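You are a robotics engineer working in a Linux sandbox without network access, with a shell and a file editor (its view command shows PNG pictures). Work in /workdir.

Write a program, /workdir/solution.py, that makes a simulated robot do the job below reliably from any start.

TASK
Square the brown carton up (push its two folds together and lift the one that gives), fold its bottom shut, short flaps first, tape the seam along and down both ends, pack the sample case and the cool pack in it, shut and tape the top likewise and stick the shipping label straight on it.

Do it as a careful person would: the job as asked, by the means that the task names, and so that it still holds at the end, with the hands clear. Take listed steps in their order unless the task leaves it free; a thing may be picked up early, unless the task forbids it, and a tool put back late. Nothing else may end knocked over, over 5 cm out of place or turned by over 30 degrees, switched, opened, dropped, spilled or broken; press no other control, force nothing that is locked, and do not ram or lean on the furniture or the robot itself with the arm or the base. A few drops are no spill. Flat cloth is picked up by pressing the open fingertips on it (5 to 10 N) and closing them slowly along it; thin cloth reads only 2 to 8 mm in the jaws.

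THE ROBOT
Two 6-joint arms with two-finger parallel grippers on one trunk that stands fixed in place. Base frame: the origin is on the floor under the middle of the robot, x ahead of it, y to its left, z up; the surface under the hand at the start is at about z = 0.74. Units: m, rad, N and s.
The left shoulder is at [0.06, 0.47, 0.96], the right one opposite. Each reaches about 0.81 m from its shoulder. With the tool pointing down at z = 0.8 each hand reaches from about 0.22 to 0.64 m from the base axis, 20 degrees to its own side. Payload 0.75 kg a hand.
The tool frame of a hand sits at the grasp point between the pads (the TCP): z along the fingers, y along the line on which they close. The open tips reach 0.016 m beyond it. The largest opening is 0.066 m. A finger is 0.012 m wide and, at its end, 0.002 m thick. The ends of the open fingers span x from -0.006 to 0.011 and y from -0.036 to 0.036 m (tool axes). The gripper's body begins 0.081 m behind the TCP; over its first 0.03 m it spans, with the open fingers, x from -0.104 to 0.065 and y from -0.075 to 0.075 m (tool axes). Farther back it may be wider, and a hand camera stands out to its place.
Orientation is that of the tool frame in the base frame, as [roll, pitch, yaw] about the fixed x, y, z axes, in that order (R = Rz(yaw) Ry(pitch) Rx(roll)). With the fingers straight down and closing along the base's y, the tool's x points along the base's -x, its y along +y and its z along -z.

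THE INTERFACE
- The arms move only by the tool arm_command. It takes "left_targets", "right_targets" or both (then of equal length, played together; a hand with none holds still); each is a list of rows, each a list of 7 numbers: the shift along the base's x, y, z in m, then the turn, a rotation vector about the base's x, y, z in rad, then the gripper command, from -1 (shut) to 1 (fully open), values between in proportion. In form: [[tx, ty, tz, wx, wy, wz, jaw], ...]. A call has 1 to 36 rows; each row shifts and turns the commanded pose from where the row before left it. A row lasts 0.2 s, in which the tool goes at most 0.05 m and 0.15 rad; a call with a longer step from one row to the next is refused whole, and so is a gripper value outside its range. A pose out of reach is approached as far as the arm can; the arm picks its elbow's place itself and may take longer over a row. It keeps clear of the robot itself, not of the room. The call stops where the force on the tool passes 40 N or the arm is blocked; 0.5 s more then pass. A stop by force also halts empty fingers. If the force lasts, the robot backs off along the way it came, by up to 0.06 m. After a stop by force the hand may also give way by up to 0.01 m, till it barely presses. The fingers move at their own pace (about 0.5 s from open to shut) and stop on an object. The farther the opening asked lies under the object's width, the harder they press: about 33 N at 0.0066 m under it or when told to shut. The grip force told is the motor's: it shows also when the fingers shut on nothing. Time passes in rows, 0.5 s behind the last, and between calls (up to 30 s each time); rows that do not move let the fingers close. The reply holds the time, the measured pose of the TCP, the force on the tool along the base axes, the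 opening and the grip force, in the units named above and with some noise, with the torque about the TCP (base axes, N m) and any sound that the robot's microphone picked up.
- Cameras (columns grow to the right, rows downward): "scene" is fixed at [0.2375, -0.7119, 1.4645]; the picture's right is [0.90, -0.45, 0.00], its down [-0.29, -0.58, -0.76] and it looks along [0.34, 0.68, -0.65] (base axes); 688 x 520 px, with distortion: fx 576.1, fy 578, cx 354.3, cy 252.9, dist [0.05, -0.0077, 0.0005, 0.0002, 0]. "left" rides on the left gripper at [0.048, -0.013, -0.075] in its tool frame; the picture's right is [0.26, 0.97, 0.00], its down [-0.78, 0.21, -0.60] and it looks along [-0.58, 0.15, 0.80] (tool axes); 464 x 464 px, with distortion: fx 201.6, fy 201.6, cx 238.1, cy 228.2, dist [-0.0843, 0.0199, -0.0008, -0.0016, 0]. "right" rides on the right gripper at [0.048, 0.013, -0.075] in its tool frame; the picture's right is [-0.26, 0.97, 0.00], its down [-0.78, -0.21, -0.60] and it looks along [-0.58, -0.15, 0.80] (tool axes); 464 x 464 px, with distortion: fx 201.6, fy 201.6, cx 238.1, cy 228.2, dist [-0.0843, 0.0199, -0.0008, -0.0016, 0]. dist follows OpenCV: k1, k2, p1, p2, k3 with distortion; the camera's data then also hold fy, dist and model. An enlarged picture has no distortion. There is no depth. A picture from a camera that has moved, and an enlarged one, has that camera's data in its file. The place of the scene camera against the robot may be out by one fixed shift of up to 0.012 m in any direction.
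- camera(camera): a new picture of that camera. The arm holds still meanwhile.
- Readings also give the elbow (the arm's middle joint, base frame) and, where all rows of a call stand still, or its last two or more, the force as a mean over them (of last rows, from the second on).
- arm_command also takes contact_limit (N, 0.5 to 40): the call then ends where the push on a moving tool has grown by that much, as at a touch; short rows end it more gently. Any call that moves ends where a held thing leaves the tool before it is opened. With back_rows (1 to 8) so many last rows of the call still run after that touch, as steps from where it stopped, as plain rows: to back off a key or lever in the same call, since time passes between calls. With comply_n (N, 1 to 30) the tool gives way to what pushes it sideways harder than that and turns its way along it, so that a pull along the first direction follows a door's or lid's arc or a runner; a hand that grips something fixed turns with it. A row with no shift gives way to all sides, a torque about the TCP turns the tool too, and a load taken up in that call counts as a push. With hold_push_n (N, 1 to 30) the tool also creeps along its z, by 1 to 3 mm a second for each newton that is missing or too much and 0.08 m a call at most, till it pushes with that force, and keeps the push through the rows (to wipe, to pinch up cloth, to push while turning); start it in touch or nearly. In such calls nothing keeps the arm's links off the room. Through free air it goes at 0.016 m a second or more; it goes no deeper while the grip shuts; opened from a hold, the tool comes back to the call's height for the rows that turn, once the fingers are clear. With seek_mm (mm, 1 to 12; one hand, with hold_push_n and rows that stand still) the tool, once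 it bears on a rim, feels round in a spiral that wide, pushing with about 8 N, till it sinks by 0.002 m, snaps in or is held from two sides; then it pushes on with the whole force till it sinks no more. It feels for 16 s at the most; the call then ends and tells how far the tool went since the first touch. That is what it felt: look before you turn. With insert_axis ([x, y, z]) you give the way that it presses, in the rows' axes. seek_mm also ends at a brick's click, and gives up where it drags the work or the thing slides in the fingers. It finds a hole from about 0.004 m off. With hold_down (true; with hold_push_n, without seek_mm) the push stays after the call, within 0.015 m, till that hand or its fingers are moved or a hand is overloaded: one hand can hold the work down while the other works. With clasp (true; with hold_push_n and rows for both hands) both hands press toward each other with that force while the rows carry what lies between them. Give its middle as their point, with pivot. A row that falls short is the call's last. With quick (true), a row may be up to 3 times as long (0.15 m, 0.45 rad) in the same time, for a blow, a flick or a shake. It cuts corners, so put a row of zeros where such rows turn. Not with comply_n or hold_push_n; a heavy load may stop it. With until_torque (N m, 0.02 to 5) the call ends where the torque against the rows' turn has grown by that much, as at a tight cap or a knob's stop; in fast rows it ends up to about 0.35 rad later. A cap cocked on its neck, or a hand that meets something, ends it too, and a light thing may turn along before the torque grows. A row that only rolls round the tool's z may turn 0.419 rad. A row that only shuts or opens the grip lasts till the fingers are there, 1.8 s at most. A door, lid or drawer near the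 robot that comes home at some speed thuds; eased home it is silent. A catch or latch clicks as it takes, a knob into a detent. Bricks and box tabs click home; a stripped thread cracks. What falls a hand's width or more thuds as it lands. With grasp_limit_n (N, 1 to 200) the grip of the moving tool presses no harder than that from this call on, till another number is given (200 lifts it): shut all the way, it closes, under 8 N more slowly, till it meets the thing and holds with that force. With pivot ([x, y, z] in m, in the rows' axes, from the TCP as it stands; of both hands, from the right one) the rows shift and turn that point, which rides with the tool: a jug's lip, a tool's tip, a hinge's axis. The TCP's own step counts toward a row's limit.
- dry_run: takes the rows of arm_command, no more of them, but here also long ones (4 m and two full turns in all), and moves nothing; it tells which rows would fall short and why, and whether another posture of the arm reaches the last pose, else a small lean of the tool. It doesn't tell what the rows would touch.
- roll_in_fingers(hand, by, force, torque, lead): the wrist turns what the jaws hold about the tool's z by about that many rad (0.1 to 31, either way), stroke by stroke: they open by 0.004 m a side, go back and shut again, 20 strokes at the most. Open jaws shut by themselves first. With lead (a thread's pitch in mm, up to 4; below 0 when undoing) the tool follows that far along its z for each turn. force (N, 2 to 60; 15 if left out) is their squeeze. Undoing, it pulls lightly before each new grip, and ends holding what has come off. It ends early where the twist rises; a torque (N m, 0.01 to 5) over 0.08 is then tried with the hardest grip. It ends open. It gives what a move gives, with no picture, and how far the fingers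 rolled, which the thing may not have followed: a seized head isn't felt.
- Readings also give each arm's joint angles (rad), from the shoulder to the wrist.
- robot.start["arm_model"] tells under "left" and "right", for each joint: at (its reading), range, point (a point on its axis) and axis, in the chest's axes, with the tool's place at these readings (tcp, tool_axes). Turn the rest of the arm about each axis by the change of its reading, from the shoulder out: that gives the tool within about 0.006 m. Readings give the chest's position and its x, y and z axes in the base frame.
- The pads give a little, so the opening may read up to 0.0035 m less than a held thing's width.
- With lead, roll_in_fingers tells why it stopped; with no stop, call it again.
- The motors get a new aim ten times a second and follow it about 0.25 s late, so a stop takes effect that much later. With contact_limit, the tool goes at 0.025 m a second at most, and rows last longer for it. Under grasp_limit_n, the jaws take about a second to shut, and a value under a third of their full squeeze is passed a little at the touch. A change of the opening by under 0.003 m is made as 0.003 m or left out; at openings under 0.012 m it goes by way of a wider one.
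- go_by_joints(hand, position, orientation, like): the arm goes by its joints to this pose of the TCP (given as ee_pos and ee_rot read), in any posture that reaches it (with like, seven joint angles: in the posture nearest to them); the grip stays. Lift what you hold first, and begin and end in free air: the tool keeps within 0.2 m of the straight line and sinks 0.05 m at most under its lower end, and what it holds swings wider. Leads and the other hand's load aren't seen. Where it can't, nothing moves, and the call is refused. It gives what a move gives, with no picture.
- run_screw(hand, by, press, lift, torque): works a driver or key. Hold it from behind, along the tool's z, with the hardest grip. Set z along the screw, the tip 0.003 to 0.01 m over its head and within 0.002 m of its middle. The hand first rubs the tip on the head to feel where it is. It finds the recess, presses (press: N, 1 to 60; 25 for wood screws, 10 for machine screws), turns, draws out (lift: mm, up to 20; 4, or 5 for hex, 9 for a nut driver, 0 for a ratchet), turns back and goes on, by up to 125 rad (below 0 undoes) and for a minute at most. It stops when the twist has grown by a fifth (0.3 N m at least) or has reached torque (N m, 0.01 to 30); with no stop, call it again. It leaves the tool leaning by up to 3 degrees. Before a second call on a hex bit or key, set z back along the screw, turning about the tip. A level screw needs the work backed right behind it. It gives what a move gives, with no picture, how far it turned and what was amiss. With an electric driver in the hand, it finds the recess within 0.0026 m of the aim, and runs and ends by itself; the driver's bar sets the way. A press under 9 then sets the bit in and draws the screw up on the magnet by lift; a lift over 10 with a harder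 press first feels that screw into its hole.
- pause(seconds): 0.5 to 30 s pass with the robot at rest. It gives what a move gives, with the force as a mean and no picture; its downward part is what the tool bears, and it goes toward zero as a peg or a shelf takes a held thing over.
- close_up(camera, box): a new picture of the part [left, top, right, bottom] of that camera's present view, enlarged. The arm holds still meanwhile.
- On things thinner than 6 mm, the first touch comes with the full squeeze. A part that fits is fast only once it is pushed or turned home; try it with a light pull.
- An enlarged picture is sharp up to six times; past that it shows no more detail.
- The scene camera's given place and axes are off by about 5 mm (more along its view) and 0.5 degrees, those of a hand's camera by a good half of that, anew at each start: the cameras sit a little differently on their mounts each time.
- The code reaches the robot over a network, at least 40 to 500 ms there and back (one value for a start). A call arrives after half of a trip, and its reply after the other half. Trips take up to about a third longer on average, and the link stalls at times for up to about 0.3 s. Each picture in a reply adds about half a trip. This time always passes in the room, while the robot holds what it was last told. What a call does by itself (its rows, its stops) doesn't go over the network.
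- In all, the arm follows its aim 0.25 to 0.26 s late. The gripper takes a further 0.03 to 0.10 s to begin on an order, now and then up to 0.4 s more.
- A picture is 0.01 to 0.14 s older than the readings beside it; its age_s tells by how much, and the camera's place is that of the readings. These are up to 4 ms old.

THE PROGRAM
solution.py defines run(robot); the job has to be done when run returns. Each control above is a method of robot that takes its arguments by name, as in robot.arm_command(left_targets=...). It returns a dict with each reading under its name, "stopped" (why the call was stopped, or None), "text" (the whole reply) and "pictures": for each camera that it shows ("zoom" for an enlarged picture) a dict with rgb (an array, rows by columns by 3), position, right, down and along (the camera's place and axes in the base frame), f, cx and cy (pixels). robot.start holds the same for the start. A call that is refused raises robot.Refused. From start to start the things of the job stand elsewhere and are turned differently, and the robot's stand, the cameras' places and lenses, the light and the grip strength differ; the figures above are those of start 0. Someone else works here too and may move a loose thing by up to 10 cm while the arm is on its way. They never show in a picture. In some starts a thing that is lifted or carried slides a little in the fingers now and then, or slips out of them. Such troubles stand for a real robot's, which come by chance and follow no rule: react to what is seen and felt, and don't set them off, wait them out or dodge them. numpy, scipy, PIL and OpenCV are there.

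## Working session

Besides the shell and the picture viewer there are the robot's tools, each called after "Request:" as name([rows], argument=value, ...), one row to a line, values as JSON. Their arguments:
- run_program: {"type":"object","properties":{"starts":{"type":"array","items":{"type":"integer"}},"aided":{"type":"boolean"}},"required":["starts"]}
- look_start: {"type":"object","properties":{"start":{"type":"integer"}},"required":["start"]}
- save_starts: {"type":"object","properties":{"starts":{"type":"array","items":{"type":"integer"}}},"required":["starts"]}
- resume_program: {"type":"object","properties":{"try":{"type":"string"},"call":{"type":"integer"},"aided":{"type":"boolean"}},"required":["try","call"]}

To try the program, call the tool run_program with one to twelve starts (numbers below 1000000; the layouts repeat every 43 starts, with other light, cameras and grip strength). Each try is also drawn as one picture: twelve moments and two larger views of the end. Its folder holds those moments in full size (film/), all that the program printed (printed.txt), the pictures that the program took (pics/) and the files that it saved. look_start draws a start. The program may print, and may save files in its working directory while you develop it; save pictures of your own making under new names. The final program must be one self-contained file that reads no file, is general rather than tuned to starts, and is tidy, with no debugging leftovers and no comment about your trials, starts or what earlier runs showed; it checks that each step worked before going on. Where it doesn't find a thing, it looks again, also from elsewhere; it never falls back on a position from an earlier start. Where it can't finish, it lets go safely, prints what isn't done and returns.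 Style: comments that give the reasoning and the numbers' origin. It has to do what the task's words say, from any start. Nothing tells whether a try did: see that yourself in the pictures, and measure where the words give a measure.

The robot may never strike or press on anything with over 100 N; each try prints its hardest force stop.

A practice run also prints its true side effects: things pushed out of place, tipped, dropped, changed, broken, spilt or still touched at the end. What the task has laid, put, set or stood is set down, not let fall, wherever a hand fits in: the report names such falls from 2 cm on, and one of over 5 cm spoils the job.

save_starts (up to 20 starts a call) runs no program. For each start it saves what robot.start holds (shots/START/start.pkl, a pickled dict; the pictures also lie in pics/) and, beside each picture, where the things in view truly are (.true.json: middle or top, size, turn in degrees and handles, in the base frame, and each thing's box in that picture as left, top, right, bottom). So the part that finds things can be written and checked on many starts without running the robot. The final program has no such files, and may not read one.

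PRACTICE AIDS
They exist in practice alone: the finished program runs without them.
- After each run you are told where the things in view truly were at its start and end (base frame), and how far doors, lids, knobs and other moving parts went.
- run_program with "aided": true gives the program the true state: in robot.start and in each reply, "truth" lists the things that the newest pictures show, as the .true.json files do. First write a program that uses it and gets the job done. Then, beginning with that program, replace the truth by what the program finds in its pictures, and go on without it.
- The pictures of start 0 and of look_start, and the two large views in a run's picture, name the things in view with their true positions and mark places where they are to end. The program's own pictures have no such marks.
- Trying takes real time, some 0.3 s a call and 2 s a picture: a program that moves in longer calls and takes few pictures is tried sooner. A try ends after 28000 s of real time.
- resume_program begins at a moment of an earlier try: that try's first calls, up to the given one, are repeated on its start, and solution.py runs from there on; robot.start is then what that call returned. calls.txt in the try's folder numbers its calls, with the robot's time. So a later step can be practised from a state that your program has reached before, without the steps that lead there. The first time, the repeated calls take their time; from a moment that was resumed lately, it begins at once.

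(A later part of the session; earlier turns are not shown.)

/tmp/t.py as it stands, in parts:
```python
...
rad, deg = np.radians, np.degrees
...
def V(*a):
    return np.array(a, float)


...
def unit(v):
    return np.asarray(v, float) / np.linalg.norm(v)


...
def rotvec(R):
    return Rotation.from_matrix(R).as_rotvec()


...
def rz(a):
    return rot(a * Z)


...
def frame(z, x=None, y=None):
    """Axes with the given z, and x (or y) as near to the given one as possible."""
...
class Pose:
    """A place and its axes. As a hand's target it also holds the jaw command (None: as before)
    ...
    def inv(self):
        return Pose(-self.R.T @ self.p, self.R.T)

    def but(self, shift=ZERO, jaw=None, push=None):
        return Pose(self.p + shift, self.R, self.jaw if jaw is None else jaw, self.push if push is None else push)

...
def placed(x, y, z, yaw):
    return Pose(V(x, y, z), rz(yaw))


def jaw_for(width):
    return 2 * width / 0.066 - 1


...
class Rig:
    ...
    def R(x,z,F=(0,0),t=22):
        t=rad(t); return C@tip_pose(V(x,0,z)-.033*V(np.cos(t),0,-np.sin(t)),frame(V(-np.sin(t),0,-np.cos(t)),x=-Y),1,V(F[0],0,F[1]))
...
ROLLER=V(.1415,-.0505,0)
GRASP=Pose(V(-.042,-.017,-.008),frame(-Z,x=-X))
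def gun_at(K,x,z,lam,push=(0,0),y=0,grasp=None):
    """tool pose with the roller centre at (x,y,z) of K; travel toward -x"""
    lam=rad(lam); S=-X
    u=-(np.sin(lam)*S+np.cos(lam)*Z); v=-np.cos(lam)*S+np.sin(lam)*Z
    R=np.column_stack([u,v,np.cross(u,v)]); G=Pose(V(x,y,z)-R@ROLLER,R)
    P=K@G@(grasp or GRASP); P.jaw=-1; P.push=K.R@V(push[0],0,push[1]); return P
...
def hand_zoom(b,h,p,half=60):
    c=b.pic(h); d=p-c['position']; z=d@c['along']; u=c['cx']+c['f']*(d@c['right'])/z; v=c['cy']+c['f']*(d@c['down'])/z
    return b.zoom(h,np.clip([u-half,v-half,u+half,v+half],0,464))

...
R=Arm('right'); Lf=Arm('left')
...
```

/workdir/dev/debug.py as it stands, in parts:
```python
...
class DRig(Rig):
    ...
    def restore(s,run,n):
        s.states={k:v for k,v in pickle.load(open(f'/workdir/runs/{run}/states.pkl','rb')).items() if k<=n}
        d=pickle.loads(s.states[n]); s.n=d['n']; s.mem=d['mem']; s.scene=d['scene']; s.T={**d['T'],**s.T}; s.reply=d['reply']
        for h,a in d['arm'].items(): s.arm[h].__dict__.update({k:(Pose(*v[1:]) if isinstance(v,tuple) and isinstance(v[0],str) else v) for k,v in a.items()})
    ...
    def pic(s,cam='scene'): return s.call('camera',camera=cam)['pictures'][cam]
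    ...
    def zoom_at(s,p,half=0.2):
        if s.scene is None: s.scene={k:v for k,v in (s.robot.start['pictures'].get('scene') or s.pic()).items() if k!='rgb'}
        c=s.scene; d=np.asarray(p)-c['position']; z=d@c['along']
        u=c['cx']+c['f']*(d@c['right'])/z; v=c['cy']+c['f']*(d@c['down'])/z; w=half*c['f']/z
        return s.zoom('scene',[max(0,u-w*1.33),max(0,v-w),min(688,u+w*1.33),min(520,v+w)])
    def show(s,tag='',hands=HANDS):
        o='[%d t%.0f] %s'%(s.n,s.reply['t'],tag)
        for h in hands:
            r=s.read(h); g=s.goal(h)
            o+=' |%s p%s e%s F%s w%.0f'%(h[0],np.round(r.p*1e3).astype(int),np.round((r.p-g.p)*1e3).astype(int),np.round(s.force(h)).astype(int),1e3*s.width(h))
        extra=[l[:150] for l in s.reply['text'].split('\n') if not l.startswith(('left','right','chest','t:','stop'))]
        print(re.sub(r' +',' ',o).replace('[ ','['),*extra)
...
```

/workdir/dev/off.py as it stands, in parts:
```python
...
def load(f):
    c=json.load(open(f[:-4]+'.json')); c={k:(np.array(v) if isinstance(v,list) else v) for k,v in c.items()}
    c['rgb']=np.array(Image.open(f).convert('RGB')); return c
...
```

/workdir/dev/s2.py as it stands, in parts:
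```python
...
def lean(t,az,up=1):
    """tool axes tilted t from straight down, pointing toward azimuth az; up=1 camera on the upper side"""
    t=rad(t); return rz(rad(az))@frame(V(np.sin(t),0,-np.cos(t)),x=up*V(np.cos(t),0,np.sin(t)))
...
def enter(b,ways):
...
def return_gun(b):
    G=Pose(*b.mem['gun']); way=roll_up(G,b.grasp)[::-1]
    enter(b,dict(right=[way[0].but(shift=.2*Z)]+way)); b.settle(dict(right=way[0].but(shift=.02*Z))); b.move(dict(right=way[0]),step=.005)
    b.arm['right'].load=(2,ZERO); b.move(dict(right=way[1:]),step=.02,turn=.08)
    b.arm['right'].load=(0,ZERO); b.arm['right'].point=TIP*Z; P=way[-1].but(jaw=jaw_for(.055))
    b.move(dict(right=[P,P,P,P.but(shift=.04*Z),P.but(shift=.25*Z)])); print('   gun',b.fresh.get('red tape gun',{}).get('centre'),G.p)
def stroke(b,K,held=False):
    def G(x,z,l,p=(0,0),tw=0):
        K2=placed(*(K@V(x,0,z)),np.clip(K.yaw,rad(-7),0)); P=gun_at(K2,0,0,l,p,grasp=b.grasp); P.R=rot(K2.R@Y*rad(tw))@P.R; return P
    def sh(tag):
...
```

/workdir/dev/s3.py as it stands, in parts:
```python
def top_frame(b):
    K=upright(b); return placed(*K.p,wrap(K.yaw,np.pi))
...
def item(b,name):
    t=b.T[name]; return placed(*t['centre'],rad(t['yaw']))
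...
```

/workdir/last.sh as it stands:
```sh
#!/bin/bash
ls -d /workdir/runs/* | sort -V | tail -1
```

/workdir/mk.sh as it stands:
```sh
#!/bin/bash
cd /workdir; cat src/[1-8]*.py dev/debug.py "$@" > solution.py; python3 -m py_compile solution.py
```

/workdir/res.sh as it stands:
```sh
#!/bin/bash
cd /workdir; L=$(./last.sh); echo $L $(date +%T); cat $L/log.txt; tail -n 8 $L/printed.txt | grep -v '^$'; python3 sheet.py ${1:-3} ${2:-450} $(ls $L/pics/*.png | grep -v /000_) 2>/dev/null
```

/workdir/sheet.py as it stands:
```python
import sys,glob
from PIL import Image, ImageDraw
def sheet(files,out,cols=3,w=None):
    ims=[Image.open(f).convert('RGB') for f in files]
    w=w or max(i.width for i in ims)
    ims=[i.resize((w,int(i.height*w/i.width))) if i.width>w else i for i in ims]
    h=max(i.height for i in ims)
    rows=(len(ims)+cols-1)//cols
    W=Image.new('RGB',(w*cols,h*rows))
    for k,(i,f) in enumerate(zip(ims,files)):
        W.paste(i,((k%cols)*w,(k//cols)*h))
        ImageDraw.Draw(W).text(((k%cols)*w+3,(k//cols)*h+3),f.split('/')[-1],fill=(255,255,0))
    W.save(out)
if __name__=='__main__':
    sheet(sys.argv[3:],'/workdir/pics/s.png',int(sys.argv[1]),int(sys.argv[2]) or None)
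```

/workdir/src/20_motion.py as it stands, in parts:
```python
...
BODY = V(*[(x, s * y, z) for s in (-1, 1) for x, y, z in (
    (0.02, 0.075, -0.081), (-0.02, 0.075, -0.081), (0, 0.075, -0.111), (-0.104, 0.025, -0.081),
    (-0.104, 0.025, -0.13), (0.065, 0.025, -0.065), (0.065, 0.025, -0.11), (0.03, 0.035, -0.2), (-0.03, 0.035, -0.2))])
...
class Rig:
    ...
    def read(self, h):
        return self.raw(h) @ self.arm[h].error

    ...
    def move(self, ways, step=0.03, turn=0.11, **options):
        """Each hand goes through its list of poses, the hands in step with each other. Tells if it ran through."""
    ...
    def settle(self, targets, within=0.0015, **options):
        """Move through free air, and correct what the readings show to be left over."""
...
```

View /workdir/pics/s.png

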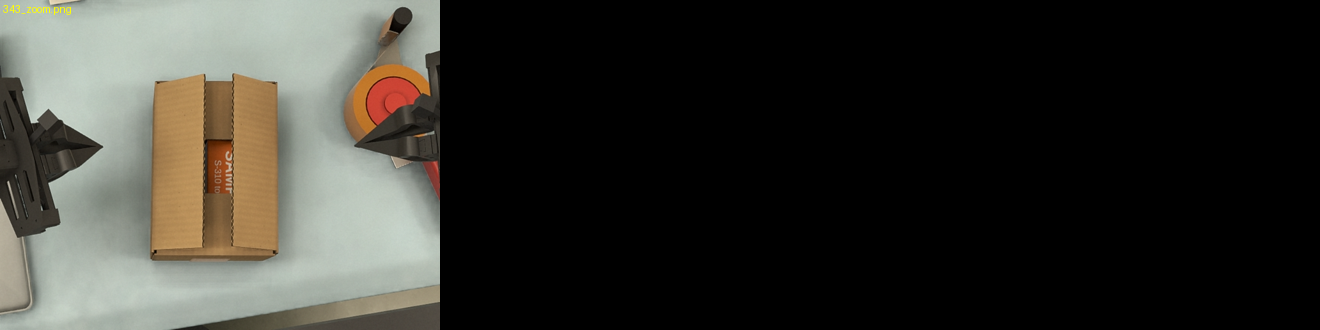

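```bash
cd /workdir; cat > dev/lib.py <<'E'
import pickle,sys,glob
for f in sorted(glob.glob('/workdir/src/[1-8]*.py')): exec(open(f).read())
np.set_printoptions(precision=4, suppress=True, linewidth=200)
def states(run):
    S=pickle.load(open(f'/workdir/runs/{run}/states.pkl','rb')); return {k:pickle.loads(v) for k,v in S.items()}
def P_(v): return Pose(*v[1:])
def raw(rep,h): return Pose(rep[h+'_ee_pos'], Rotation.from_euler('xyz', rep[h+'_ee_rot']).as_matrix())
E
cat > dev/t8.py <<'E'
exec(open('/workdir/dev/lib.py').read())
for run,ns in (('063_start24',range(299,311)),('057_start24',range(90,101))):
  S=states(run)
  for n in ns:
    s=S[n]; r=raw(s['reply'],'right'); g=P_(s['arm']['right']['goal']); t=s['T']['red tape gun']
    d=unit(V(*t['handles'][0])-V(*t['centre']))
    print(n,np.round(1e3*r.p),np.round(1e3*(r.p-g.p)),np.round(deg(rotvec(r.R@g.R.T)),1),s['reply']['right_contact_force'],s['reply']['right_wrist_torque'],'d in tool',np.round(deg(r.R.T@d),1), np.round(1e3*(r.inv()@V(*t['centre']))))
E
python3 dev/t8.py
```

```text
299 [ 572. -151.  974.] [0. 0. 0.] [0. 0. 0.] [8.5, 1.7, -7.9] [0.08, 0.03, 0.16] d in tool [ 56.3 -10.6   0. ] [-42.  14.  -4.]
300 [ 568. -148.  973.] [ 0. -1.  1.] [ 0.1 -0.1 -0.1] [6.4, 2.3, -7.5] [0.0, 0.07, -0.14] d in tool [ 56.4 -10.1   0. ] [-41.  13.  -4.]
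301 [ 560. -149.  976.] [ 1. -1.  1.] [-0.1 -2.9 -0.3] [11.9, 0.8, -7.7] [-0.2, -0.88, -0.01] d in tool [ 52.4 -23.2  -1.5] [-40.  24.  -3.]
302 [ 562. -148. 1020.] [ 3. -1. -1.] [-0.6 -2.6 -0.2] [5.0, -1.5, -9.1] [0.0, -0.79, 0.03] d in tool [ 51.7 -24.6  -2.5] [-40.  26.  -2.]
303 [ 557. -146. 1043.] [1. 2. 1.] [-0.1 -0.4 -0. ] [5.9, 0.8, -8.1] [0.07, 0.1, -0.04] d in tool [ 55.7 -11.5  -7. ] [-49.  15.   2.]
304 [ 529. -140. 1051.] [0. 0. 0.] [0. 0. 0.] [9.2, 2.3, -6.4] [0.2, 0.08, 0.13] d in tool [ 55.7 -11.3  -7.1] [-49.  14.   2.]
305 [ 531. -144. 1050.] [0. 0. 0.] [0. 0. 0.] [5.0, 1.3, -6.3] [0.05, 0.04, -0.16] d in tool [ 55.8 -11.   -7. ] [-49.  14.   2.]
306 [ 530. -144. 1052.] [ 1. -1.  1.] [ 0.2  0.4 -0.3] [8.4, 2.9, -6.3] [-0.09, 0.07, -0.11] d in tool [ 55.7 -11.3  -7.1] [-49.  14.   2.]
307 [ 526. -142. 1043.] [-1. -0. -2.] [0.  0.6 0.1] [6.5, 2.2, 4.5] [0.04, 0.26, 0.09] d in tool [ 55.9 -10.3  -7.1] [-49.  13.   2.]
308 [ 371. -115. 1047.] [ 1. -1. -3.] [-0.7 -0.4  0.2] [4.9, 2.4, 1.0] [0.02, 0.04, 0.21] d in tool [ 55.8 -10.5  -7.6] [-47.  13.   2.]
309 [ 371. -116. 1047.] [ 0. -1. -3.] [-0.7 -0.4  0. ] [3.9, 3.2, 0.2] [0.08, 0.09, 0.09] d in tool [ 55.8 -10.5  -7.6] [-47.  13.   2.]
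310 [ 199.  -92. 1018.] [ 1. -2. -8.] [-0.8  4.6 -0.6] [2.2, 3.2, -4.7] [-0.05, 0.25, 0.03] d in tool [ 55.8 -10.9  -7.2] [-43.  16.   1.]
90 [ 578. -142. 1041.] [0. 0. 0.] [0. 0. 0.] [-3.9, -0.6, -3.7] [-0.02, 0.06, 0.1] d in tool [ 56.3 -10.4  -1.2] [-43.  14.  -3.]
91 [ 577. -140. 1043.] [ 0.  2. -2.] [-0.   0.3 -0.1] [-1.9, -1.0, -6.5] [0.17, 0.02, 0.11] d in tool [ 56.3 -10.5  -1.1] [-43.  14.  -3.]
92 [ 567. -141. 1054.] [1. 0. 6.] [-0.2 -2.3 -0. ] [0.3, -2.5, -5.3] [-0.18, -0.74, -0.13] d in tool [ 52.3 -23.3  -1.5] [-42.  26.  -3.]
93 [ 569. -141. 1098.] [2. 1. 3.] [-0.3 -1.9 -0.1] [5.9, 0.0, -7.7] [-0.01, -0.69, 0.1] d in tool [ 51.8 -24.4  -2. ] [-42.  27.  -2.]
94 [ 564. -139. 1118.] [1. 2. 3.] [ 0.1 -0.1 -0.1] [1.2, 0.6, -8.3] [0.11, 0.04, 0.04] d in tool [ 56.1 -11.6  -2.6] [-50.  15.  -2.]
95 [ 536. -133. 1129.] [0. 0. 0.] [0. 0. 0.] [8.0, 1.9, -4.3] [0.12, 0.1, 0.05] d in tool [ 56.1 -11.2  -2.8] [-49.  15.  -2.]
96 [ 539. -140. 1124.] [0. 0. 0.] [0. 0. 0.] [7.8, 2.5, -4.7] [-0.05, 0.06, -0.07] d in tool [ 56.1 -11.4  -2.7] [-49.  15.  -2.]
97 [ 536. -138. 1124.] [-2. -1.  0.] [0.  0.1 0.3] [-0.3, -0.6, -4.4] [0.0, 0.01, -0.12] d in tool [ 56.1 -11.2  -2.4] [-49.  15.  -2.]
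98 [ 534. -137. 1114.] [-1. -0. -4.] [0.3 1.1 0.4] [6.9, 2.2, 5.4] [-0.05, 0.34, -0.12] d in tool [ 56.3 -10.4  -2.5] [-49.  14.  -3.]
99 [ 379. -113. 1119.] [ 1. -0. -4.] [-0.4 -0.4  0.3] [5.3, 2.3, 4.5] [0.02, 0.06, 0.14] d in tool [ 56.2 -10.4  -3.2] [-48.  14.  -2.]
100 [ 378. -113. 1119.] [ 1. -0. -4.] [-0.4 -0.4  0.1] [4.6, 1.4, 4.4] [0.03, 0.05, 0.12] d in tool [56.3 -9.9 -3.2] [-48.  13.  -2.]
```

```bash
cd /workdir
python3 - <<'E'
s=open('/workdir/dev/s2.py').read()
s=s.replace("""np.clip(K.yaw,rad(-7),0)); P=gun_at(K2,0,0,l,p,grasp=b.grasp);""",
"""np.clip(K.yaw,rad(-5),0)); a=rotvec(b.grasp.R@GRASP.R.T)[2]; R=rz(a)@GRASP.R; P=gun_at(K2,0,0,l,p,grasp=Pose(ROLLER-R@(b.grasp.inv()@ROLLER),R));""")
s=s.replace(",-6)",",-10)").replace(",-6,",",-10,").replace("(0,-10)","(0,-6)")
open('/workdir/dev/s2.py','w').write(s)
E
grep -n "\-10" dev/s2.py | cut -c1-220
cat > dev/e34.py <<'E'
def main(b):
    b.restore('063_start24',297); b.grasp=Pose(*b.mem['grasp'])
    K=top_frame(b); stroke(b,K,True); return_gun(b); b.pic(); b.zoom_at(V(.72,-.2,.80),.07); b.zoom_at(V(.536,.19,.815),.08)
E
./mk.sh dev/s[0-4].py dev/e34.py
```

```text
56:    enter(b,dict(right=[G(.15,.08,-10),G(.14,-.046,-10),G(.121,-.046,-10,tw=20),G(.121,0,-10,tw=20),G(.1,.014,-3),G(-.035,.014,0),G(-.1,.014,47),G(-.125,-.046,47,tw=-20),G(-.121,-.046,28)]))
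57:    b.settle(dict(right=[G(.145,-.056,-10),G(.133,-.046,-10)]),step=.015); gun_in_hand(b)
59:    b.move(dict(right=[G(.121,-.046,-10),G(.121,-.046,-10,(-4,0),tw)],left=[S(.002,14),S(.002,14,3)]),step=.005,turn=.05); sh('far')
60:    b.move(dict(right=G(.121,.001,-10,(-4,0),tw+2)),step=.005); sh('up')
61:    b.move(dict(right=[G(.121,.003,-10),G(.121,.02,-5)],left=S(.002,14)),step=.005,turn=.06); sh('clear'); gun_in_hand(b)
```

Request:
resume_program(try="063_start24", call=297, aided=true)

```text
start 24: the program ran to its end; ended at 768 s after 37 calls; force stops 0; side effects: none; picture: runs/064_start24/film.png
truly, at the start (base frame, m): brown carton middle [0.367, -0.028, 0.742], turned -90.0 degrees; sample case middle [0.414, 0.22, 0.771], turned -90.0 degrees; brown carton inside top [0.322, -0.028, 0.816], turned -90.0 degrees; cool pack middle [0.31, 0.22, 0.761], turned -90.0 degrees; shipping label middle [0.536, 0.19, 0.815], turned -90.0 degrees; brown carton left wall middle [0.367, 0.005, 0.748], turned to 2.0 degrees (shut 90.0, open 0.0); brown carton left bottom flap middle [0.283, 0.005, 0.748], turned to 0.0 degrees (shut 90.0, open 0.0); brown carton front bottom flap middle [0.279, -0.028, 0.742], turned to 0.0 degrees (shut 90.0, open 0.0); brown carton back wall middle [0.367, -0.173, 0.751], turned to 178.0 degrees (shut 90.0, open 0.0); brown carton left top flap middle [0.451, 0.005, 0.748], turned to 0.0 degrees (shut 90.0, open 0.0); brown carton back bottom flap middle [0.279, -0.173, 0.751], turned to 0.0 degrees (shut 90.0, open 0.0); brown carton front top flap middle [0.455, -0.028, 0.742], turned to 0.0 degrees (shut 90.0, open 0.0); brown carton back top flap middle [0.455, -0.173, 0.751], turned to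 0.0 degrees (shut 90.0, open 0.0); cold goods tray middle [0.362, 0.22, 0.748], turned -90.0 degrees; label feeder middle [0.562, 0.19, 0.777], turned -90.0 degrees; red tape gun middle [0.407, -0.4, 0.769], turned 0.0 degrees
truly, at the end (base frame, m): brown carton middle [0.372, -0.196, 0.792], turned 169.0 degrees; shipping label middle [0.536, 0.19, 0.815], turned -90.0 degrees; brown carton back top flap middle [0.39, -0.085, 0.843], turned to 90.3 degrees (shut 90.0, open 0.0); brown carton back wall middle [0.397, -0.049, 0.792], turned to 91.1 degrees (shut 90.0, open 0.0); red tape gun middle [0.403, -0.388, 0.769], turned 12.0 degrees; label feeder middle [0.562, 0.19, 0.777], turned -90.0 degrees; brown carton left top flap middle [0.453, -0.136, 0.839], turned to 90.0 degrees (shut 90.0, open 0.0); brown carton right top flap middle [0.315, -0.109, 0.839], turned to 90.0 degrees (shut 90.0, open 0.0); cold goods tray middle [0.362, 0.22, 0.748], turned -90.0 degrees; brown carton front top flap middle [0.378, -0.159, 0.843], turned to 90.2 degrees (shut 90.0, open 0.0); brown carton left wall middle [0.489, -0.142, 0.792], turned to 88.9 degrees (shut 90.0, open 0.0); brown carton right wall middle [0.279, -0.103, 0.792], turned to 88.9 degrees (shut 90.0, open 0.0); carton leaflet middle [0.757, -0.16, 0.873], turned -90.0 degrees
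truly, parts that move: brown carton left wall turns from 90 (shut) to 0 (open) degrees: 2 at the start, 2 to 89 on the way, 88.9 at the end; brown carton left bottom flap turns from 90 (shut) to 0 (open) degrees: 0 at the start, 0 to 0 on the way, 0 at the end; brown carton front bottom flap turns from 90 (shut) to 0 (open) degrees: 0 at the start, 0 to 0 on the way, 0 at the end; brown carton back wall turns from 90 (shut) to 0 (open) degrees: 178 at the start, 91 to 178 on the way, 91.1 at the end; brown carton left top flap turns from 90 (shut) to 0 (open) degrees: 0 at the start, 0 to 90 on the way, 90 at the end; brown carton back bottom flap turns from 90 (shut) to 0 (open) degrees: 0 at the start, 0 to 0 on the way, 0 at the end; brown carton front top flap turns from 90 (shut) to 0 (open) degrees: 0 at the start, 0 to 90.3 on the way, 90.2 at the end; brown carton back top flap turns from 90 (shut) to 0 (open) degrees: 0 at the start, 0 to 90.3 on the way, 90.3 at the end
```

```bash
cd /workdir; ./res.sh 3 440 | sed 's/bb:90 //; s/fb:90 //; s/lb:89 //; s/rb:89 //; s/bw:89 //'
```

```text
/workdir/runs/064_start24 09:46:54
   right margin 0.22 stretch 0.549 [0.2 0.7 1.1 1.6 1.3 1.5] [ 0.9  0.1  2.6  2.5  1.2 -0.3]
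   grasp [-42. -14.  -4.] [-0.   0.1 -0.3]
[302] far Tq-0.90 w25.1 [121.   6. -49.] ['heard: rip']    C[0.372, -0.196, 0.792] y169 t90 bt:90 bw:88 ft:89 lt:90 rt:90 
[303] up Tq-0.87 w25.8 [123.   6.  -6.] ['heard: rip']    C[0.372, -0.196, 0.792] y169 t90 bt:90 bw:88 ft:90 lt:90 rt:90 
[304] clear Tq0.11 w21.8 [121.  22.  13.] []    C[0.371, -0.196, 0.792] y169 t90 bt:90 ft:90 lt:90 rt:90 
   grasp [-49. -13.  -4.] [-1.3  6.8  1. ]
[308] down Tq0.37 w21.9 [94. -2. 15.] ['heard: rip']    C[0.371, -0.196, 0.792] y169 t90 bt:90 ft:90 lt:90 rt:90 
[309] top Tq0.06 w21.8 [-33.  -4.  15.] ['heard: rip, rip, rip']    C[0.371, -0.196, 0.792] y169 t90 bt:90 ft:90 lt:90 rt:90 
[311] edge Tq0.21 w21.8 [-83.  -9.  15.] ['heard: rip, rip, rip']    C[0.371, -0.196, 0.792] y169 t90 bt:90 ft:90 lt:90 rt:90 
   left margin 0.41 stretch 0.532 [ 0.7  0.5  1.5  0.9  0.7 -1.3] [ 0.9  0.8  1.2  0.9  0.6 -1.3]
[316] edge2 Tq0.16 w21.8 [-91.  -9.  15.] []    C[0.371, -0.196, 0.792] y169 t90 bt:90 ft:90 lt:90 rt:90 
[317] out Tq0.25 w21.8 [-134.   -3.   18.] []    C[0.371, -0.196, 0.792] y169 t90 bt:90 ft:90 lt:90 rt:90 
   grasp [-43. -15.  -4.] [-1.3  6.9  0.4]
[318] near Tq0.96 w26.1 [-123.    0.  -16.] ['heard: rip']    C[0.371, -0.196, 0.792] y169 t90 bt:90 ft:90 lt:90 rt:90 
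[319] down Tq0.75 w26.2 [-124.   -1.  -54.] ['heard: rip, snap']    C[0.371, -0.196, 0.792] y169 t90 bt:90 ft:90 lt:90 rt:90 
[320] cut36 Tq0.63 w26.2 [-129.    2.  -52.] []    C[0.371, -0.196, 0.792] y169 t90 bt:90 ft:90 lt:90 rt:90 
[321] cut30 Tq0.73 w26.2 [-134.    3.  -49.] []    C[0.371, -0.196, 0.792] y169 t90 bt:90 bw:88 ft:90 lt:90 rt:90 
[322] cut25 Tq0.83 w26.2 [-139.    6.  -47.] []    C[0.372, -0.196, 0.792] y169 t90 bt:90 bw:88 ft:90 lt:90 rt:90 
[323] cut20 Tq0.94 w26.2 [-142.    7.  -45.] []    C[0.372, -0.196, 0.792] y169 t90 bt:90 bw:88 ft:90 lt:90 rt:90 
[324] off Tq0.16 w25.8 [-198.   -7.   90.] []    C[0.372, -0.196, 0.792] y169 t90 bt:90 bw:88 ft:90 lt:90 rt:90 
   grasp [-49. -13.  -5.] [ -0.3   6.7 -14.5]
   right margin 0.21 stretch 0.400 [-0.6  0.2  1.9  1.3  1.9 -0.3] [ 0.2  0.3  2.4 -0.   0.4 -0.1]
   gun [0.403, -0.388, 0.769] [ 0.407 -0.4    0.769]
```

View /workdir/pics/s.png

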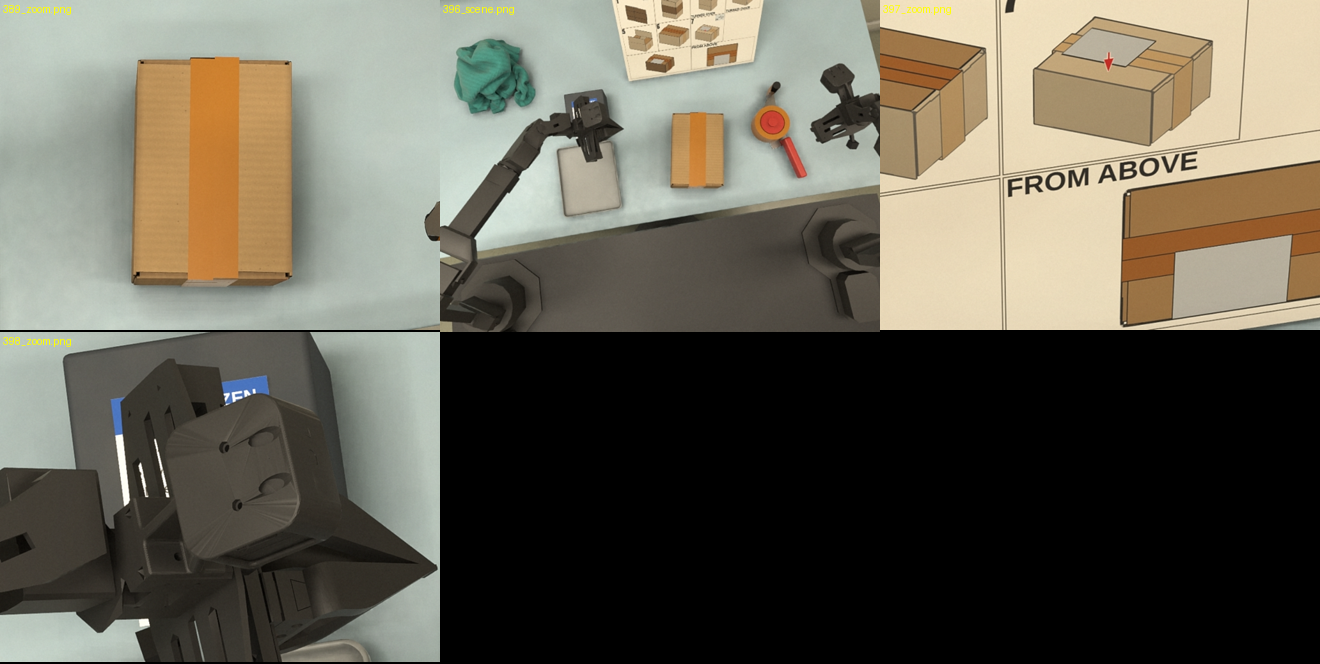

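```bash
cd /workdir
cat > dev/e35.py <<'E'
def look_at(h,p,t,az,d):
    s=-b_.arm[h].side; along=V(-.58,-.15*s,.80); cam=V(.048,.013*s,-.075)
    R=lean(t-36,az,1); return Pose(p-R@(cam+d*along),R,1)
def main(b):
    global b_; b_=b
    b.restore('064_start24',334); K=top_frame(b)
    print(b.robot.start['text'][:100])
    # trunk boundary by dry run
    for lam in (47,55,62):
      for z in (-.03,-.045,-.06,-.08):
        P=gun_at(placed(.385,-.135,.8425,0),-.121,z,lam); a=b.arm['right']; c=b.raw('right'); M=gun_at(placed(.385,-.135,.8425,0),-.05,.05,20)
        rows=[[*(M.p-c.p),*rotvec(M.R@c.R.T),1],[*(P.p-M.p),*rotvec(P.R@M.R.T),1]]
        r=b.robot.dry_run(right_targets=[[float(x) for x in r] for r in rows]); print(lam,z,np.round((P@BODY)[:,2].min(),3),r['text'][:200].replace('\n',' '))
    L=item(b,'shipping label'); print(b.T['shipping label'],b.T['label feeder'])
    for p,t,az,d in ((L.p,100,-20,.2),(K@V(-.109,0,-.03),105,-45,.2)):
        P=look_at('left',p,t,az,d); print(P.p)
        enter(b,dict(left=[P.but(shift=.1*Z),P])); b.move(dict(left=P)); hand_zoom(b,'left',p,90)
        b.move(dict(left=P.but(shift=.12*Z)))
    b.zoom_at(L.p,.08)
E
./mk.sh dev/s[0-4].py dev/e35.py;  tail -1 runs/064_start24/calls.txt
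```

```text
334 768.0 s close_up
```

Request:
resume_program(try="064_start24", call=334, aided=true)

```text
start 24: the program ran to its end; ended at 784 s after 23 calls; force stops 0; side effects: none; picture: runs/065_start24/film.png
truly, at the start (base frame, m): brown carton middle [0.367, -0.028, 0.742], turned -90.0 degrees; sample case middle [0.414, 0.22, 0.771], turned -90.0 degrees; brown carton inside top [0.322, -0.028, 0.816], turned -90.0 degrees; cool pack middle [0.31, 0.22, 0.761], turned -90.0 degrees; shipping label middle [0.536, 0.19, 0.815], turned -90.0 degrees; brown carton left wall middle [0.367, 0.005, 0.748], turned to 2.0 degrees (shut 90.0, open 0.0); brown carton left bottom flap middle [0.283, 0.005, 0.748], turned to 0.0 degrees (shut 90.0, open 0.0); brown carton front bottom flap middle [0.279, -0.028, 0.742], turned to 0.0 degrees (shut 90.0, open 0.0); brown carton back wall middle [0.367, -0.173, 0.751], turned to 178.0 degrees (shut 90.0, open 0.0); brown carton left top flap middle [0.451, 0.005, 0.748], turned to 0.0 degrees (shut 90.0, open 0.0); brown carton back bottom flap middle [0.279, -0.173, 0.751], turned to 0.0 degrees (shut 90.0, open 0.0); brown carton front top flap middle [0.455, -0.028, 0.742], turned to 0.0 degrees (shut 90.0, open 0.0); brown carton back top flap middle [0.455, -0.173, 0.751], turned to 0.0 degrees (shut 90.0, open 0.0); cold goods tray middle [0.362, 0.22, 0.748], turned -90.0 degrees; label feeder middle [0.562, 0.19, 0.777], turned -90.0 degrees; red tape gun middle [0.407, -0.4, 0.769], turned 0.0 degrees
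truly, at the end (base frame, m): brown carton middle [0.372, -0.196, 0.792], turned 169.0 degrees; shipping label middle [0.536, 0.19, 0.815], turned -90.0 degrees; brown carton right top flap middle [0.315, -0.109, 0.839], turned to 90.0 degrees (shut 90.0, open 0.0); brown carton back top flap middle [0.39, -0.085, 0.843], turned to 90.3 degrees (shut 90.0, open 0.0); brown carton right wall middle [0.279, -0.103, 0.792], turned to 88.9 degrees (shut 90.0, open 0.0); brown carton front top flap middle [0.378, -0.159, 0.843], turned to 90.2 degrees (shut 90.0, open 0.0); red tape gun middle [0.403, -0.388, 0.769], turned 12.0 degrees; brown carton back wall middle [0.397, -0.049, 0.792], turned to 91.1 degrees (shut 90.0, open 0.0); brown carton left top flap middle [0.453, -0.136, 0.839], turned to 90.0 degrees (shut 90.0, open 0.0); brown carton left wall middle [0.489, -0.142, 0.792], turned to 88.9 degrees (shut 90.0, open 0.0); cold goods tray middle [0.362, 0.22, 0.748], turned -90.0 degrees
truly, parts that move: brown carton left wall turns from 90 (shut) to 0 (open) degrees: 2 at the start, 2 to 89 on the way, 88.9 at the end; brown carton left bottom flap turns from 90 (shut) to 0 (open) degrees: 0 at the start, 0 to 89.7 on the way, 89.7 at the end; brown carton front bottom flap turns from 90 (shut) to 0 (open) degrees: 0 at the start, 0 to 0 on the way, 0 at the end; brown carton back wall turns from 90 (shut) to 0 (open) degrees: 178 at the start, 91 to 178 on the way, 91.1 at the end; brown carton left top flap turns from 90 (shut) to 0 (open) degrees: 0 at the start, 0 to 90 on the way, 90 at the end; brown carton back bottom flap turns from 90 (shut) to 0 (open) degrees: 0 at the start, 0 to 0 on the way, 0 at the end; brown carton front top flap turns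 from 90 (shut) to 0 (open) degrees: 0 at the start, 0 to 90.3 on the way, 90.2 at the end; brown carton back top flap turns from 90 (shut) to 0 (open) degrees: 0 at the start, 0 to 90.3 on the way, 90.3 at the end
```

```bash
cd /workdir; ./res.sh 3 440 | sed 's/bb:90 //; s/fb:90 //; s/lb:89 //; s/rb:89 //; s/bw:89 //'
```

```text
/workdir/runs/065_start24 09:51:24
6.30 times; it has an f, cx and cy of its own
47 -0.03 0.873 every row is in reach
47 -0.045 0.858 every row is in reach
47 -0.06 0.843 every row is in reach
47 -0.08 0.823 every row is in reach
55 -0.03 0.865 every row is in reach
55 -0.045 0.85 every row is in reach
55 -0.06 0.835 every row is in reach
55 -0.08 0.815 right hand would fall short: row 2 (row 2: the arm would meet the robot's body; short by 0.005 m and 0.017 rad; no clear posture reaches the last pose from here; it does with the tool turned by [-0.20
62 -0.03 0.853 every row is in reach
62 -0.045 0.838 every row is in reach
62 -0.06 0.823 every row is in reach
62 -0.08 0.803 right hand would fall short: row 2 (row 2: the arm would meet the robot's body; short by 0.028 m and 0.087 rad; no clear posture reaches the last pose from here; it does with the tool turned by [-0.45
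{'name': 'shipping label', 'centre': [0.536, 0.19, 0.815], 'size': [0.076, 0.114, 0.0], 'yaw': -90.0, 'tilt': 0, 'foot_top_z': [0.814, 0.816]} {'name': 'label feeder', 'centre': [0.562, 0.19, 0.777], 'size': [0.12, 0.118, 0.075], 'yaw': -90.0, 'tilt': 0, 'foot_top_z': [0.74, 0.815]}
[0.498  0.2219 0.9134]
   left margin 0.09 stretch 0.357 [ 0.6  0.   2.1 -1.9  0.2 -1.1] [ 0.6  0.3  2.2 -2.6  0.5 -0.4]
[ 0.25   -0.0517  0.9064]
   left margin 0.45 stretch 0.411 [ 1.4  0.3  1.8 -1.7  0.6 -1.1] [ 1.4  0.5  1.9 -2.1  0.7 -0.7]
```

View /workdir/pics/s.png

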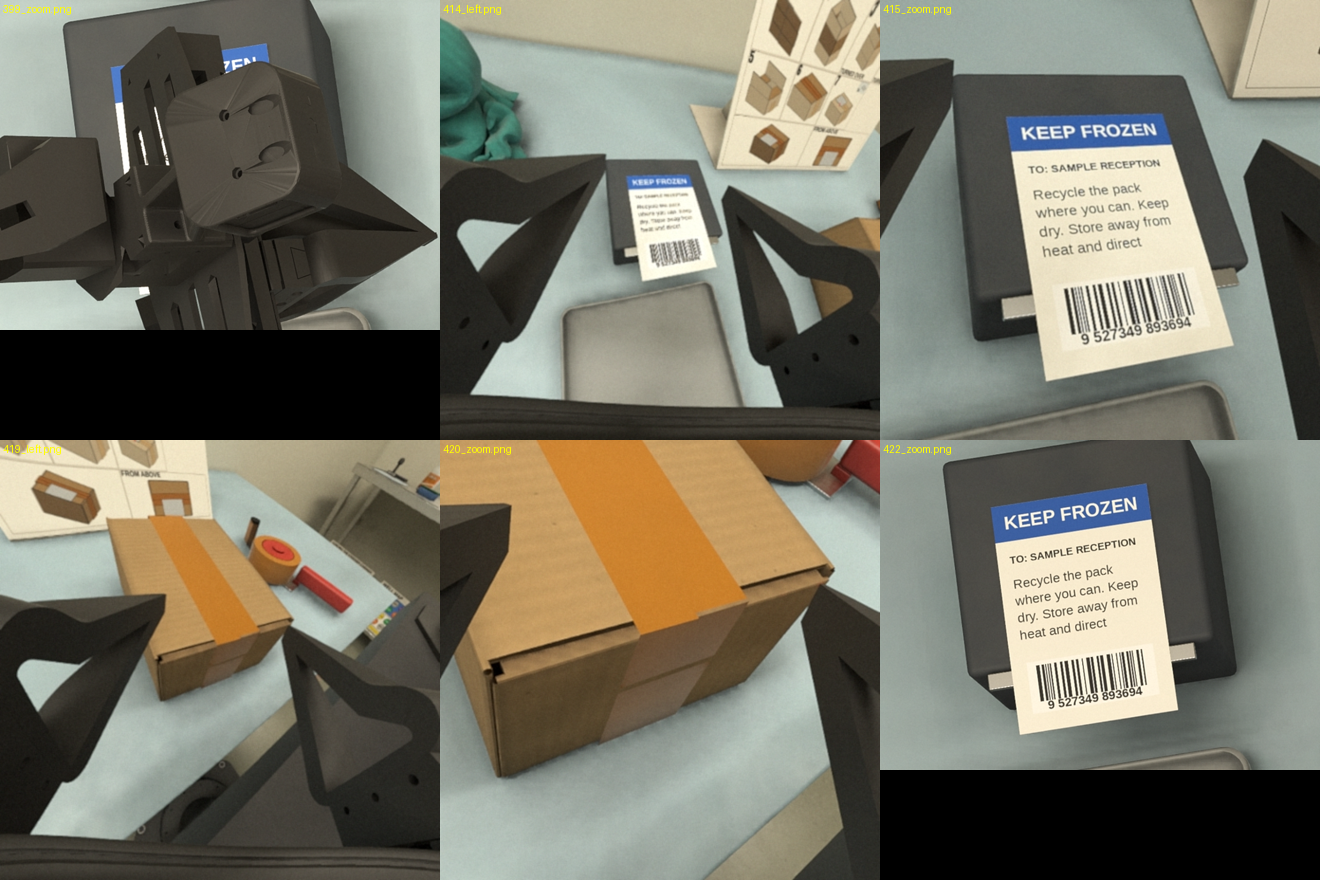

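```bash
cd /workdir
cat > dev/s5.py <<'E'
def lab(b):
    t=b.fresh.get('shipping label'); print('    label',t and {k:t[k] for k in t if k!='name'})
def label_frame(b):
    t=b.T['shipping label']; return placed(*t['centre'],rad(t['yaw']+90))
def pinch(p=10,az=-90,x=-.049,y=.038):
    z=rz(rad(az))@V(np.cos(rad(p)),0,-np.sin(rad(p))); x_=rz(rad(az))@V(0,-1,0)
    return Pose(V(x,y,0),frame(z,x=x_))
E
cat > dev/e36.py <<'E'
def main(b):
    b.restore('065_start24',345); K=top_frame(b); L=label_frame(b); g=pinch()
    P=(L@g).but(jaw=jaw_for(.03)); back=P.but(shift=-.04*P.R[:,2])
    enter(b,dict(left=[back.but(shift=.12*Z),back,P,P.but(shift=V(-.04,0,.1)),K@g.but(shift=V(0,.03,.05))]))
    b.settle(dict(left=back)); b.settle(dict(left=P),step=.01); b.show('at',['left']); b.pic('left'); b.zoom_at(L.p,.1)
    P=P.but(jaw=-1); b.move(dict(left=[P]*5),grasp_limit_n=20); b.show('grip',['left']); lab(b); b.pic('left'); b.zoom_at(L.p,.1)
    for d in (V(-.005,0,.012),V(-.015,0,.03),V(-.03,0,.07)):
        b.move(dict(left=P.but(shift=d)),step=.005); b.show('up',['left']); lab(b); b.pic('left')
    b.zoom_at(L.p,.12)
E
./mk.sh dev/s[0-5].py dev/e36.py;  tail -1 runs/065_start24/calls.txt; python3 -c "
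import pickle;print(sorted(pickle.load(open('runs/065_start24/states.pkl','rb')))[-3:])"
```

```text
357 784.4 s close_up
[343, 344, 345]
```

```bash
cd /workdir; sed -i "s/b.restore('065_start24',345)/b.restore('064_start24',334)/" dev/e36.py; ./mk.sh dev/s[0-5].py dev/e36.py
```

```text
(no output)
```

Request:
resume_program(try="064_start24", call=334, aided=true)

```text
start 24: the program ran to its end; ended at 787 s after 19 calls; force stops 0; side effects: ship label is still touched; picture: runs/066_start24/film.png
truly, at the start (base frame, m): brown carton middle [0.367, -0.028, 0.742], turned -90.0 degrees; sample case middle [0.414, 0.22, 0.771], turned -90.0 degrees; brown carton inside top [0.322, -0.028, 0.816], turned -90.0 degrees; cool pack middle [0.31, 0.22, 0.761], turned -90.0 degrees; shipping label middle [0.536, 0.19, 0.815], turned -90.0 degrees; brown carton left wall middle [0.367, 0.005, 0.748], turned to 2.0 degrees (shut 90.0, open 0.0); brown carton left bottom flap middle [0.283, 0.005, 0.748], turned to 0.0 degrees (shut 90.0, open 0.0); brown carton front bottom flap middle [0.279, -0.028, 0.742], turned to 0.0 degrees (shut 90.0, open 0.0); brown carton back wall middle [0.367, -0.173, 0.751], turned to 178.0 degrees (shut 90.0, open 0.0); brown carton left top flap middle [0.451, 0.005, 0.748], turned to 0.0 degrees (shut 90.0, open 0.0); brown carton back bottom flap middle [0.279, -0.173, 0.751], turned to 0.0 degrees (shut 90.0, open 0.0); brown carton front top flap middle [0.455, -0.028, 0.742], turned to 0.0 degrees (shut 90.0, open 0.0); brown carton back top flap middle [0.455, -0.173, 0.751], turned to 0.0 degrees (shut 90.0, open 0.0); cold goods tray middle [0.362, 0.22, 0.748], turned -90.0 degrees;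 label feeder middle [0.562, 0.19, 0.777], turned -90.0 degrees; red tape gun middle [0.407, -0.4, 0.769], turned 0.0 degrees
truly, at the end (base frame, m): brown carton middle [0.372, -0.196, 0.792], turned 169.0 degrees; shipping label middle [0.504, 0.194, 0.869], turned -90.0 degrees; label feeder middle [0.562, 0.19, 0.777], turned -90.0 degrees; cold goods tray middle [0.362, 0.22, 0.748], turned -90.0 degrees; red tape gun middle [0.403, -0.388, 0.769], turned 12.0 degrees; brown carton back wall middle [0.397, -0.049, 0.792], turned to 91.1 degrees (shut 90.0, open 0.0); brown carton front top flap middle [0.378, -0.159, 0.843], turned to 90.2 degrees (shut 90.0, open 0.0); brown carton back top flap middle [0.39, -0.085, 0.843], turned to 90.3 degrees (shut 90.0, open 0.0); brown carton left top flap middle [0.453, -0.136, 0.839], turned to 90.0 degrees (shut 90.0, open 0.0); brown carton back bottom flap middle [0.39, -0.086, 0.742], turned to 90.0 degrees (shut 90.0, open 0.0); brown carton right top flap middle [0.315, -0.109, 0.839], turned to 90.0 degrees (shut 90.0, open 0.0); brown carton left wall middle [0.489, -0.142, 0.792], turned to 88.9 degrees (shut 90.0, open 0.0); teal scrub top middle [0.734, 0.479, 0.781], its own corners (two of the hem, then the upper outer ends) [[0.62, 0.485, 0.742], [0.751, 0.504, 0.741], [0.634, 0.378, 0.746], [0.663, 0.548, 0.741]], the middle of its top edge [0.867, 0.452, 0.743], 13% lying open; brown carton right wall middle [0.279, -0.103, 0.792], turned to 88.9 degrees (shut 90.0, open 0.0)
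truly, parts that move: brown carton left wall turns from 90 (shut) to 0 (open) degrees: 2 at the start, 2 to 88.9 on the way, 88.9 at the end; brown carton left bottom flap turns from 90 (shut) to 0 (open) degrees: 0 at the start, 0 to 0 on the way, 0 at the end; brown carton front bottom flap turns from 90 (shut) to 0 (open) degrees: 0 at the start, 0 to 0 on the way, 0 at the end; brown carton back wall turns from 90 (shut) to 0 (open) degrees: 178 at the start, 91.1 to 178 on the way, 91.1 at the end; brown carton left top flap turns from 90 (shut) to 0 (open) degrees: 0 at the start, 0 to 90 on the way, 90 at the end; brown carton back bottom flap turns from 90 (shut) to 0 (open) degrees: 0 at the start, 0 to 90 on the way, 90 at the end; brown carton front top flap turns from 90 (shut) to 0 (open) degrees: 0 at the start, 0 to 90.2 on the way, 90.2 at the end; brown carton back top flap turns from 90 (shut) to 0 (open) degrees: 0 at the start, 0 to 90.3 on the way, 90.3 at the end
```

```bash
cd /workdir; ./res.sh 3 440
```

```text
/workdir/runs/066_start24 09:53:36
   left margin 0.33 stretch 0.459 [ 0.   0.6  1.8  1.5  1.4 -0.7] [ 0.8  0.7  1.6  1.9  1.  -0.8]
[341 t778] at |l p[488 229 814] e[1 1 -1] F[5 -2 -5] w30
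[344 t780] grip |l p[487 229 816] e[0 1 1] F[2 -1 0] w0
    label {'centre': [0.536, 0.19, 0.817], 'size': [0.076, 0.114, 0.0], 'yaw': -90.0, 'tilt': 0, 'foot_top_z': [0.815, 0.819]}
[347 t782] up |l p[481 230 826] e[-1 2 -1] F[4 0 -4] w0
    label {'centre': [0.53, 0.191, 0.822], 'size': [0.076, 0.114, 0.0], 'yaw': -90.0, 'tilt': 8, 'foot_top_z': [0.815, 0.828]}
[349 t784] up |l p[472 229 845] e[0 1 0] F[5 0 -5] w0
    label {'centre': [0.52, 0.193, 0.833], 'size': [0.076, 0.114, 0.0], 'yaw': -90.0, 'tilt': 19, 'foot_top_z': [0.815, 0.85]}
[351 t786] up |l p[457 228 885] e[0 0 0] F[5 0 -4] w0
    label {'centre': [0.504, 0.194, 0.869], 'size': [0.076, 0.114, 0.0], 'yaw': -90.0, 'tilt': 25, 'foot_top_z': [0.845, 0.892]}
```

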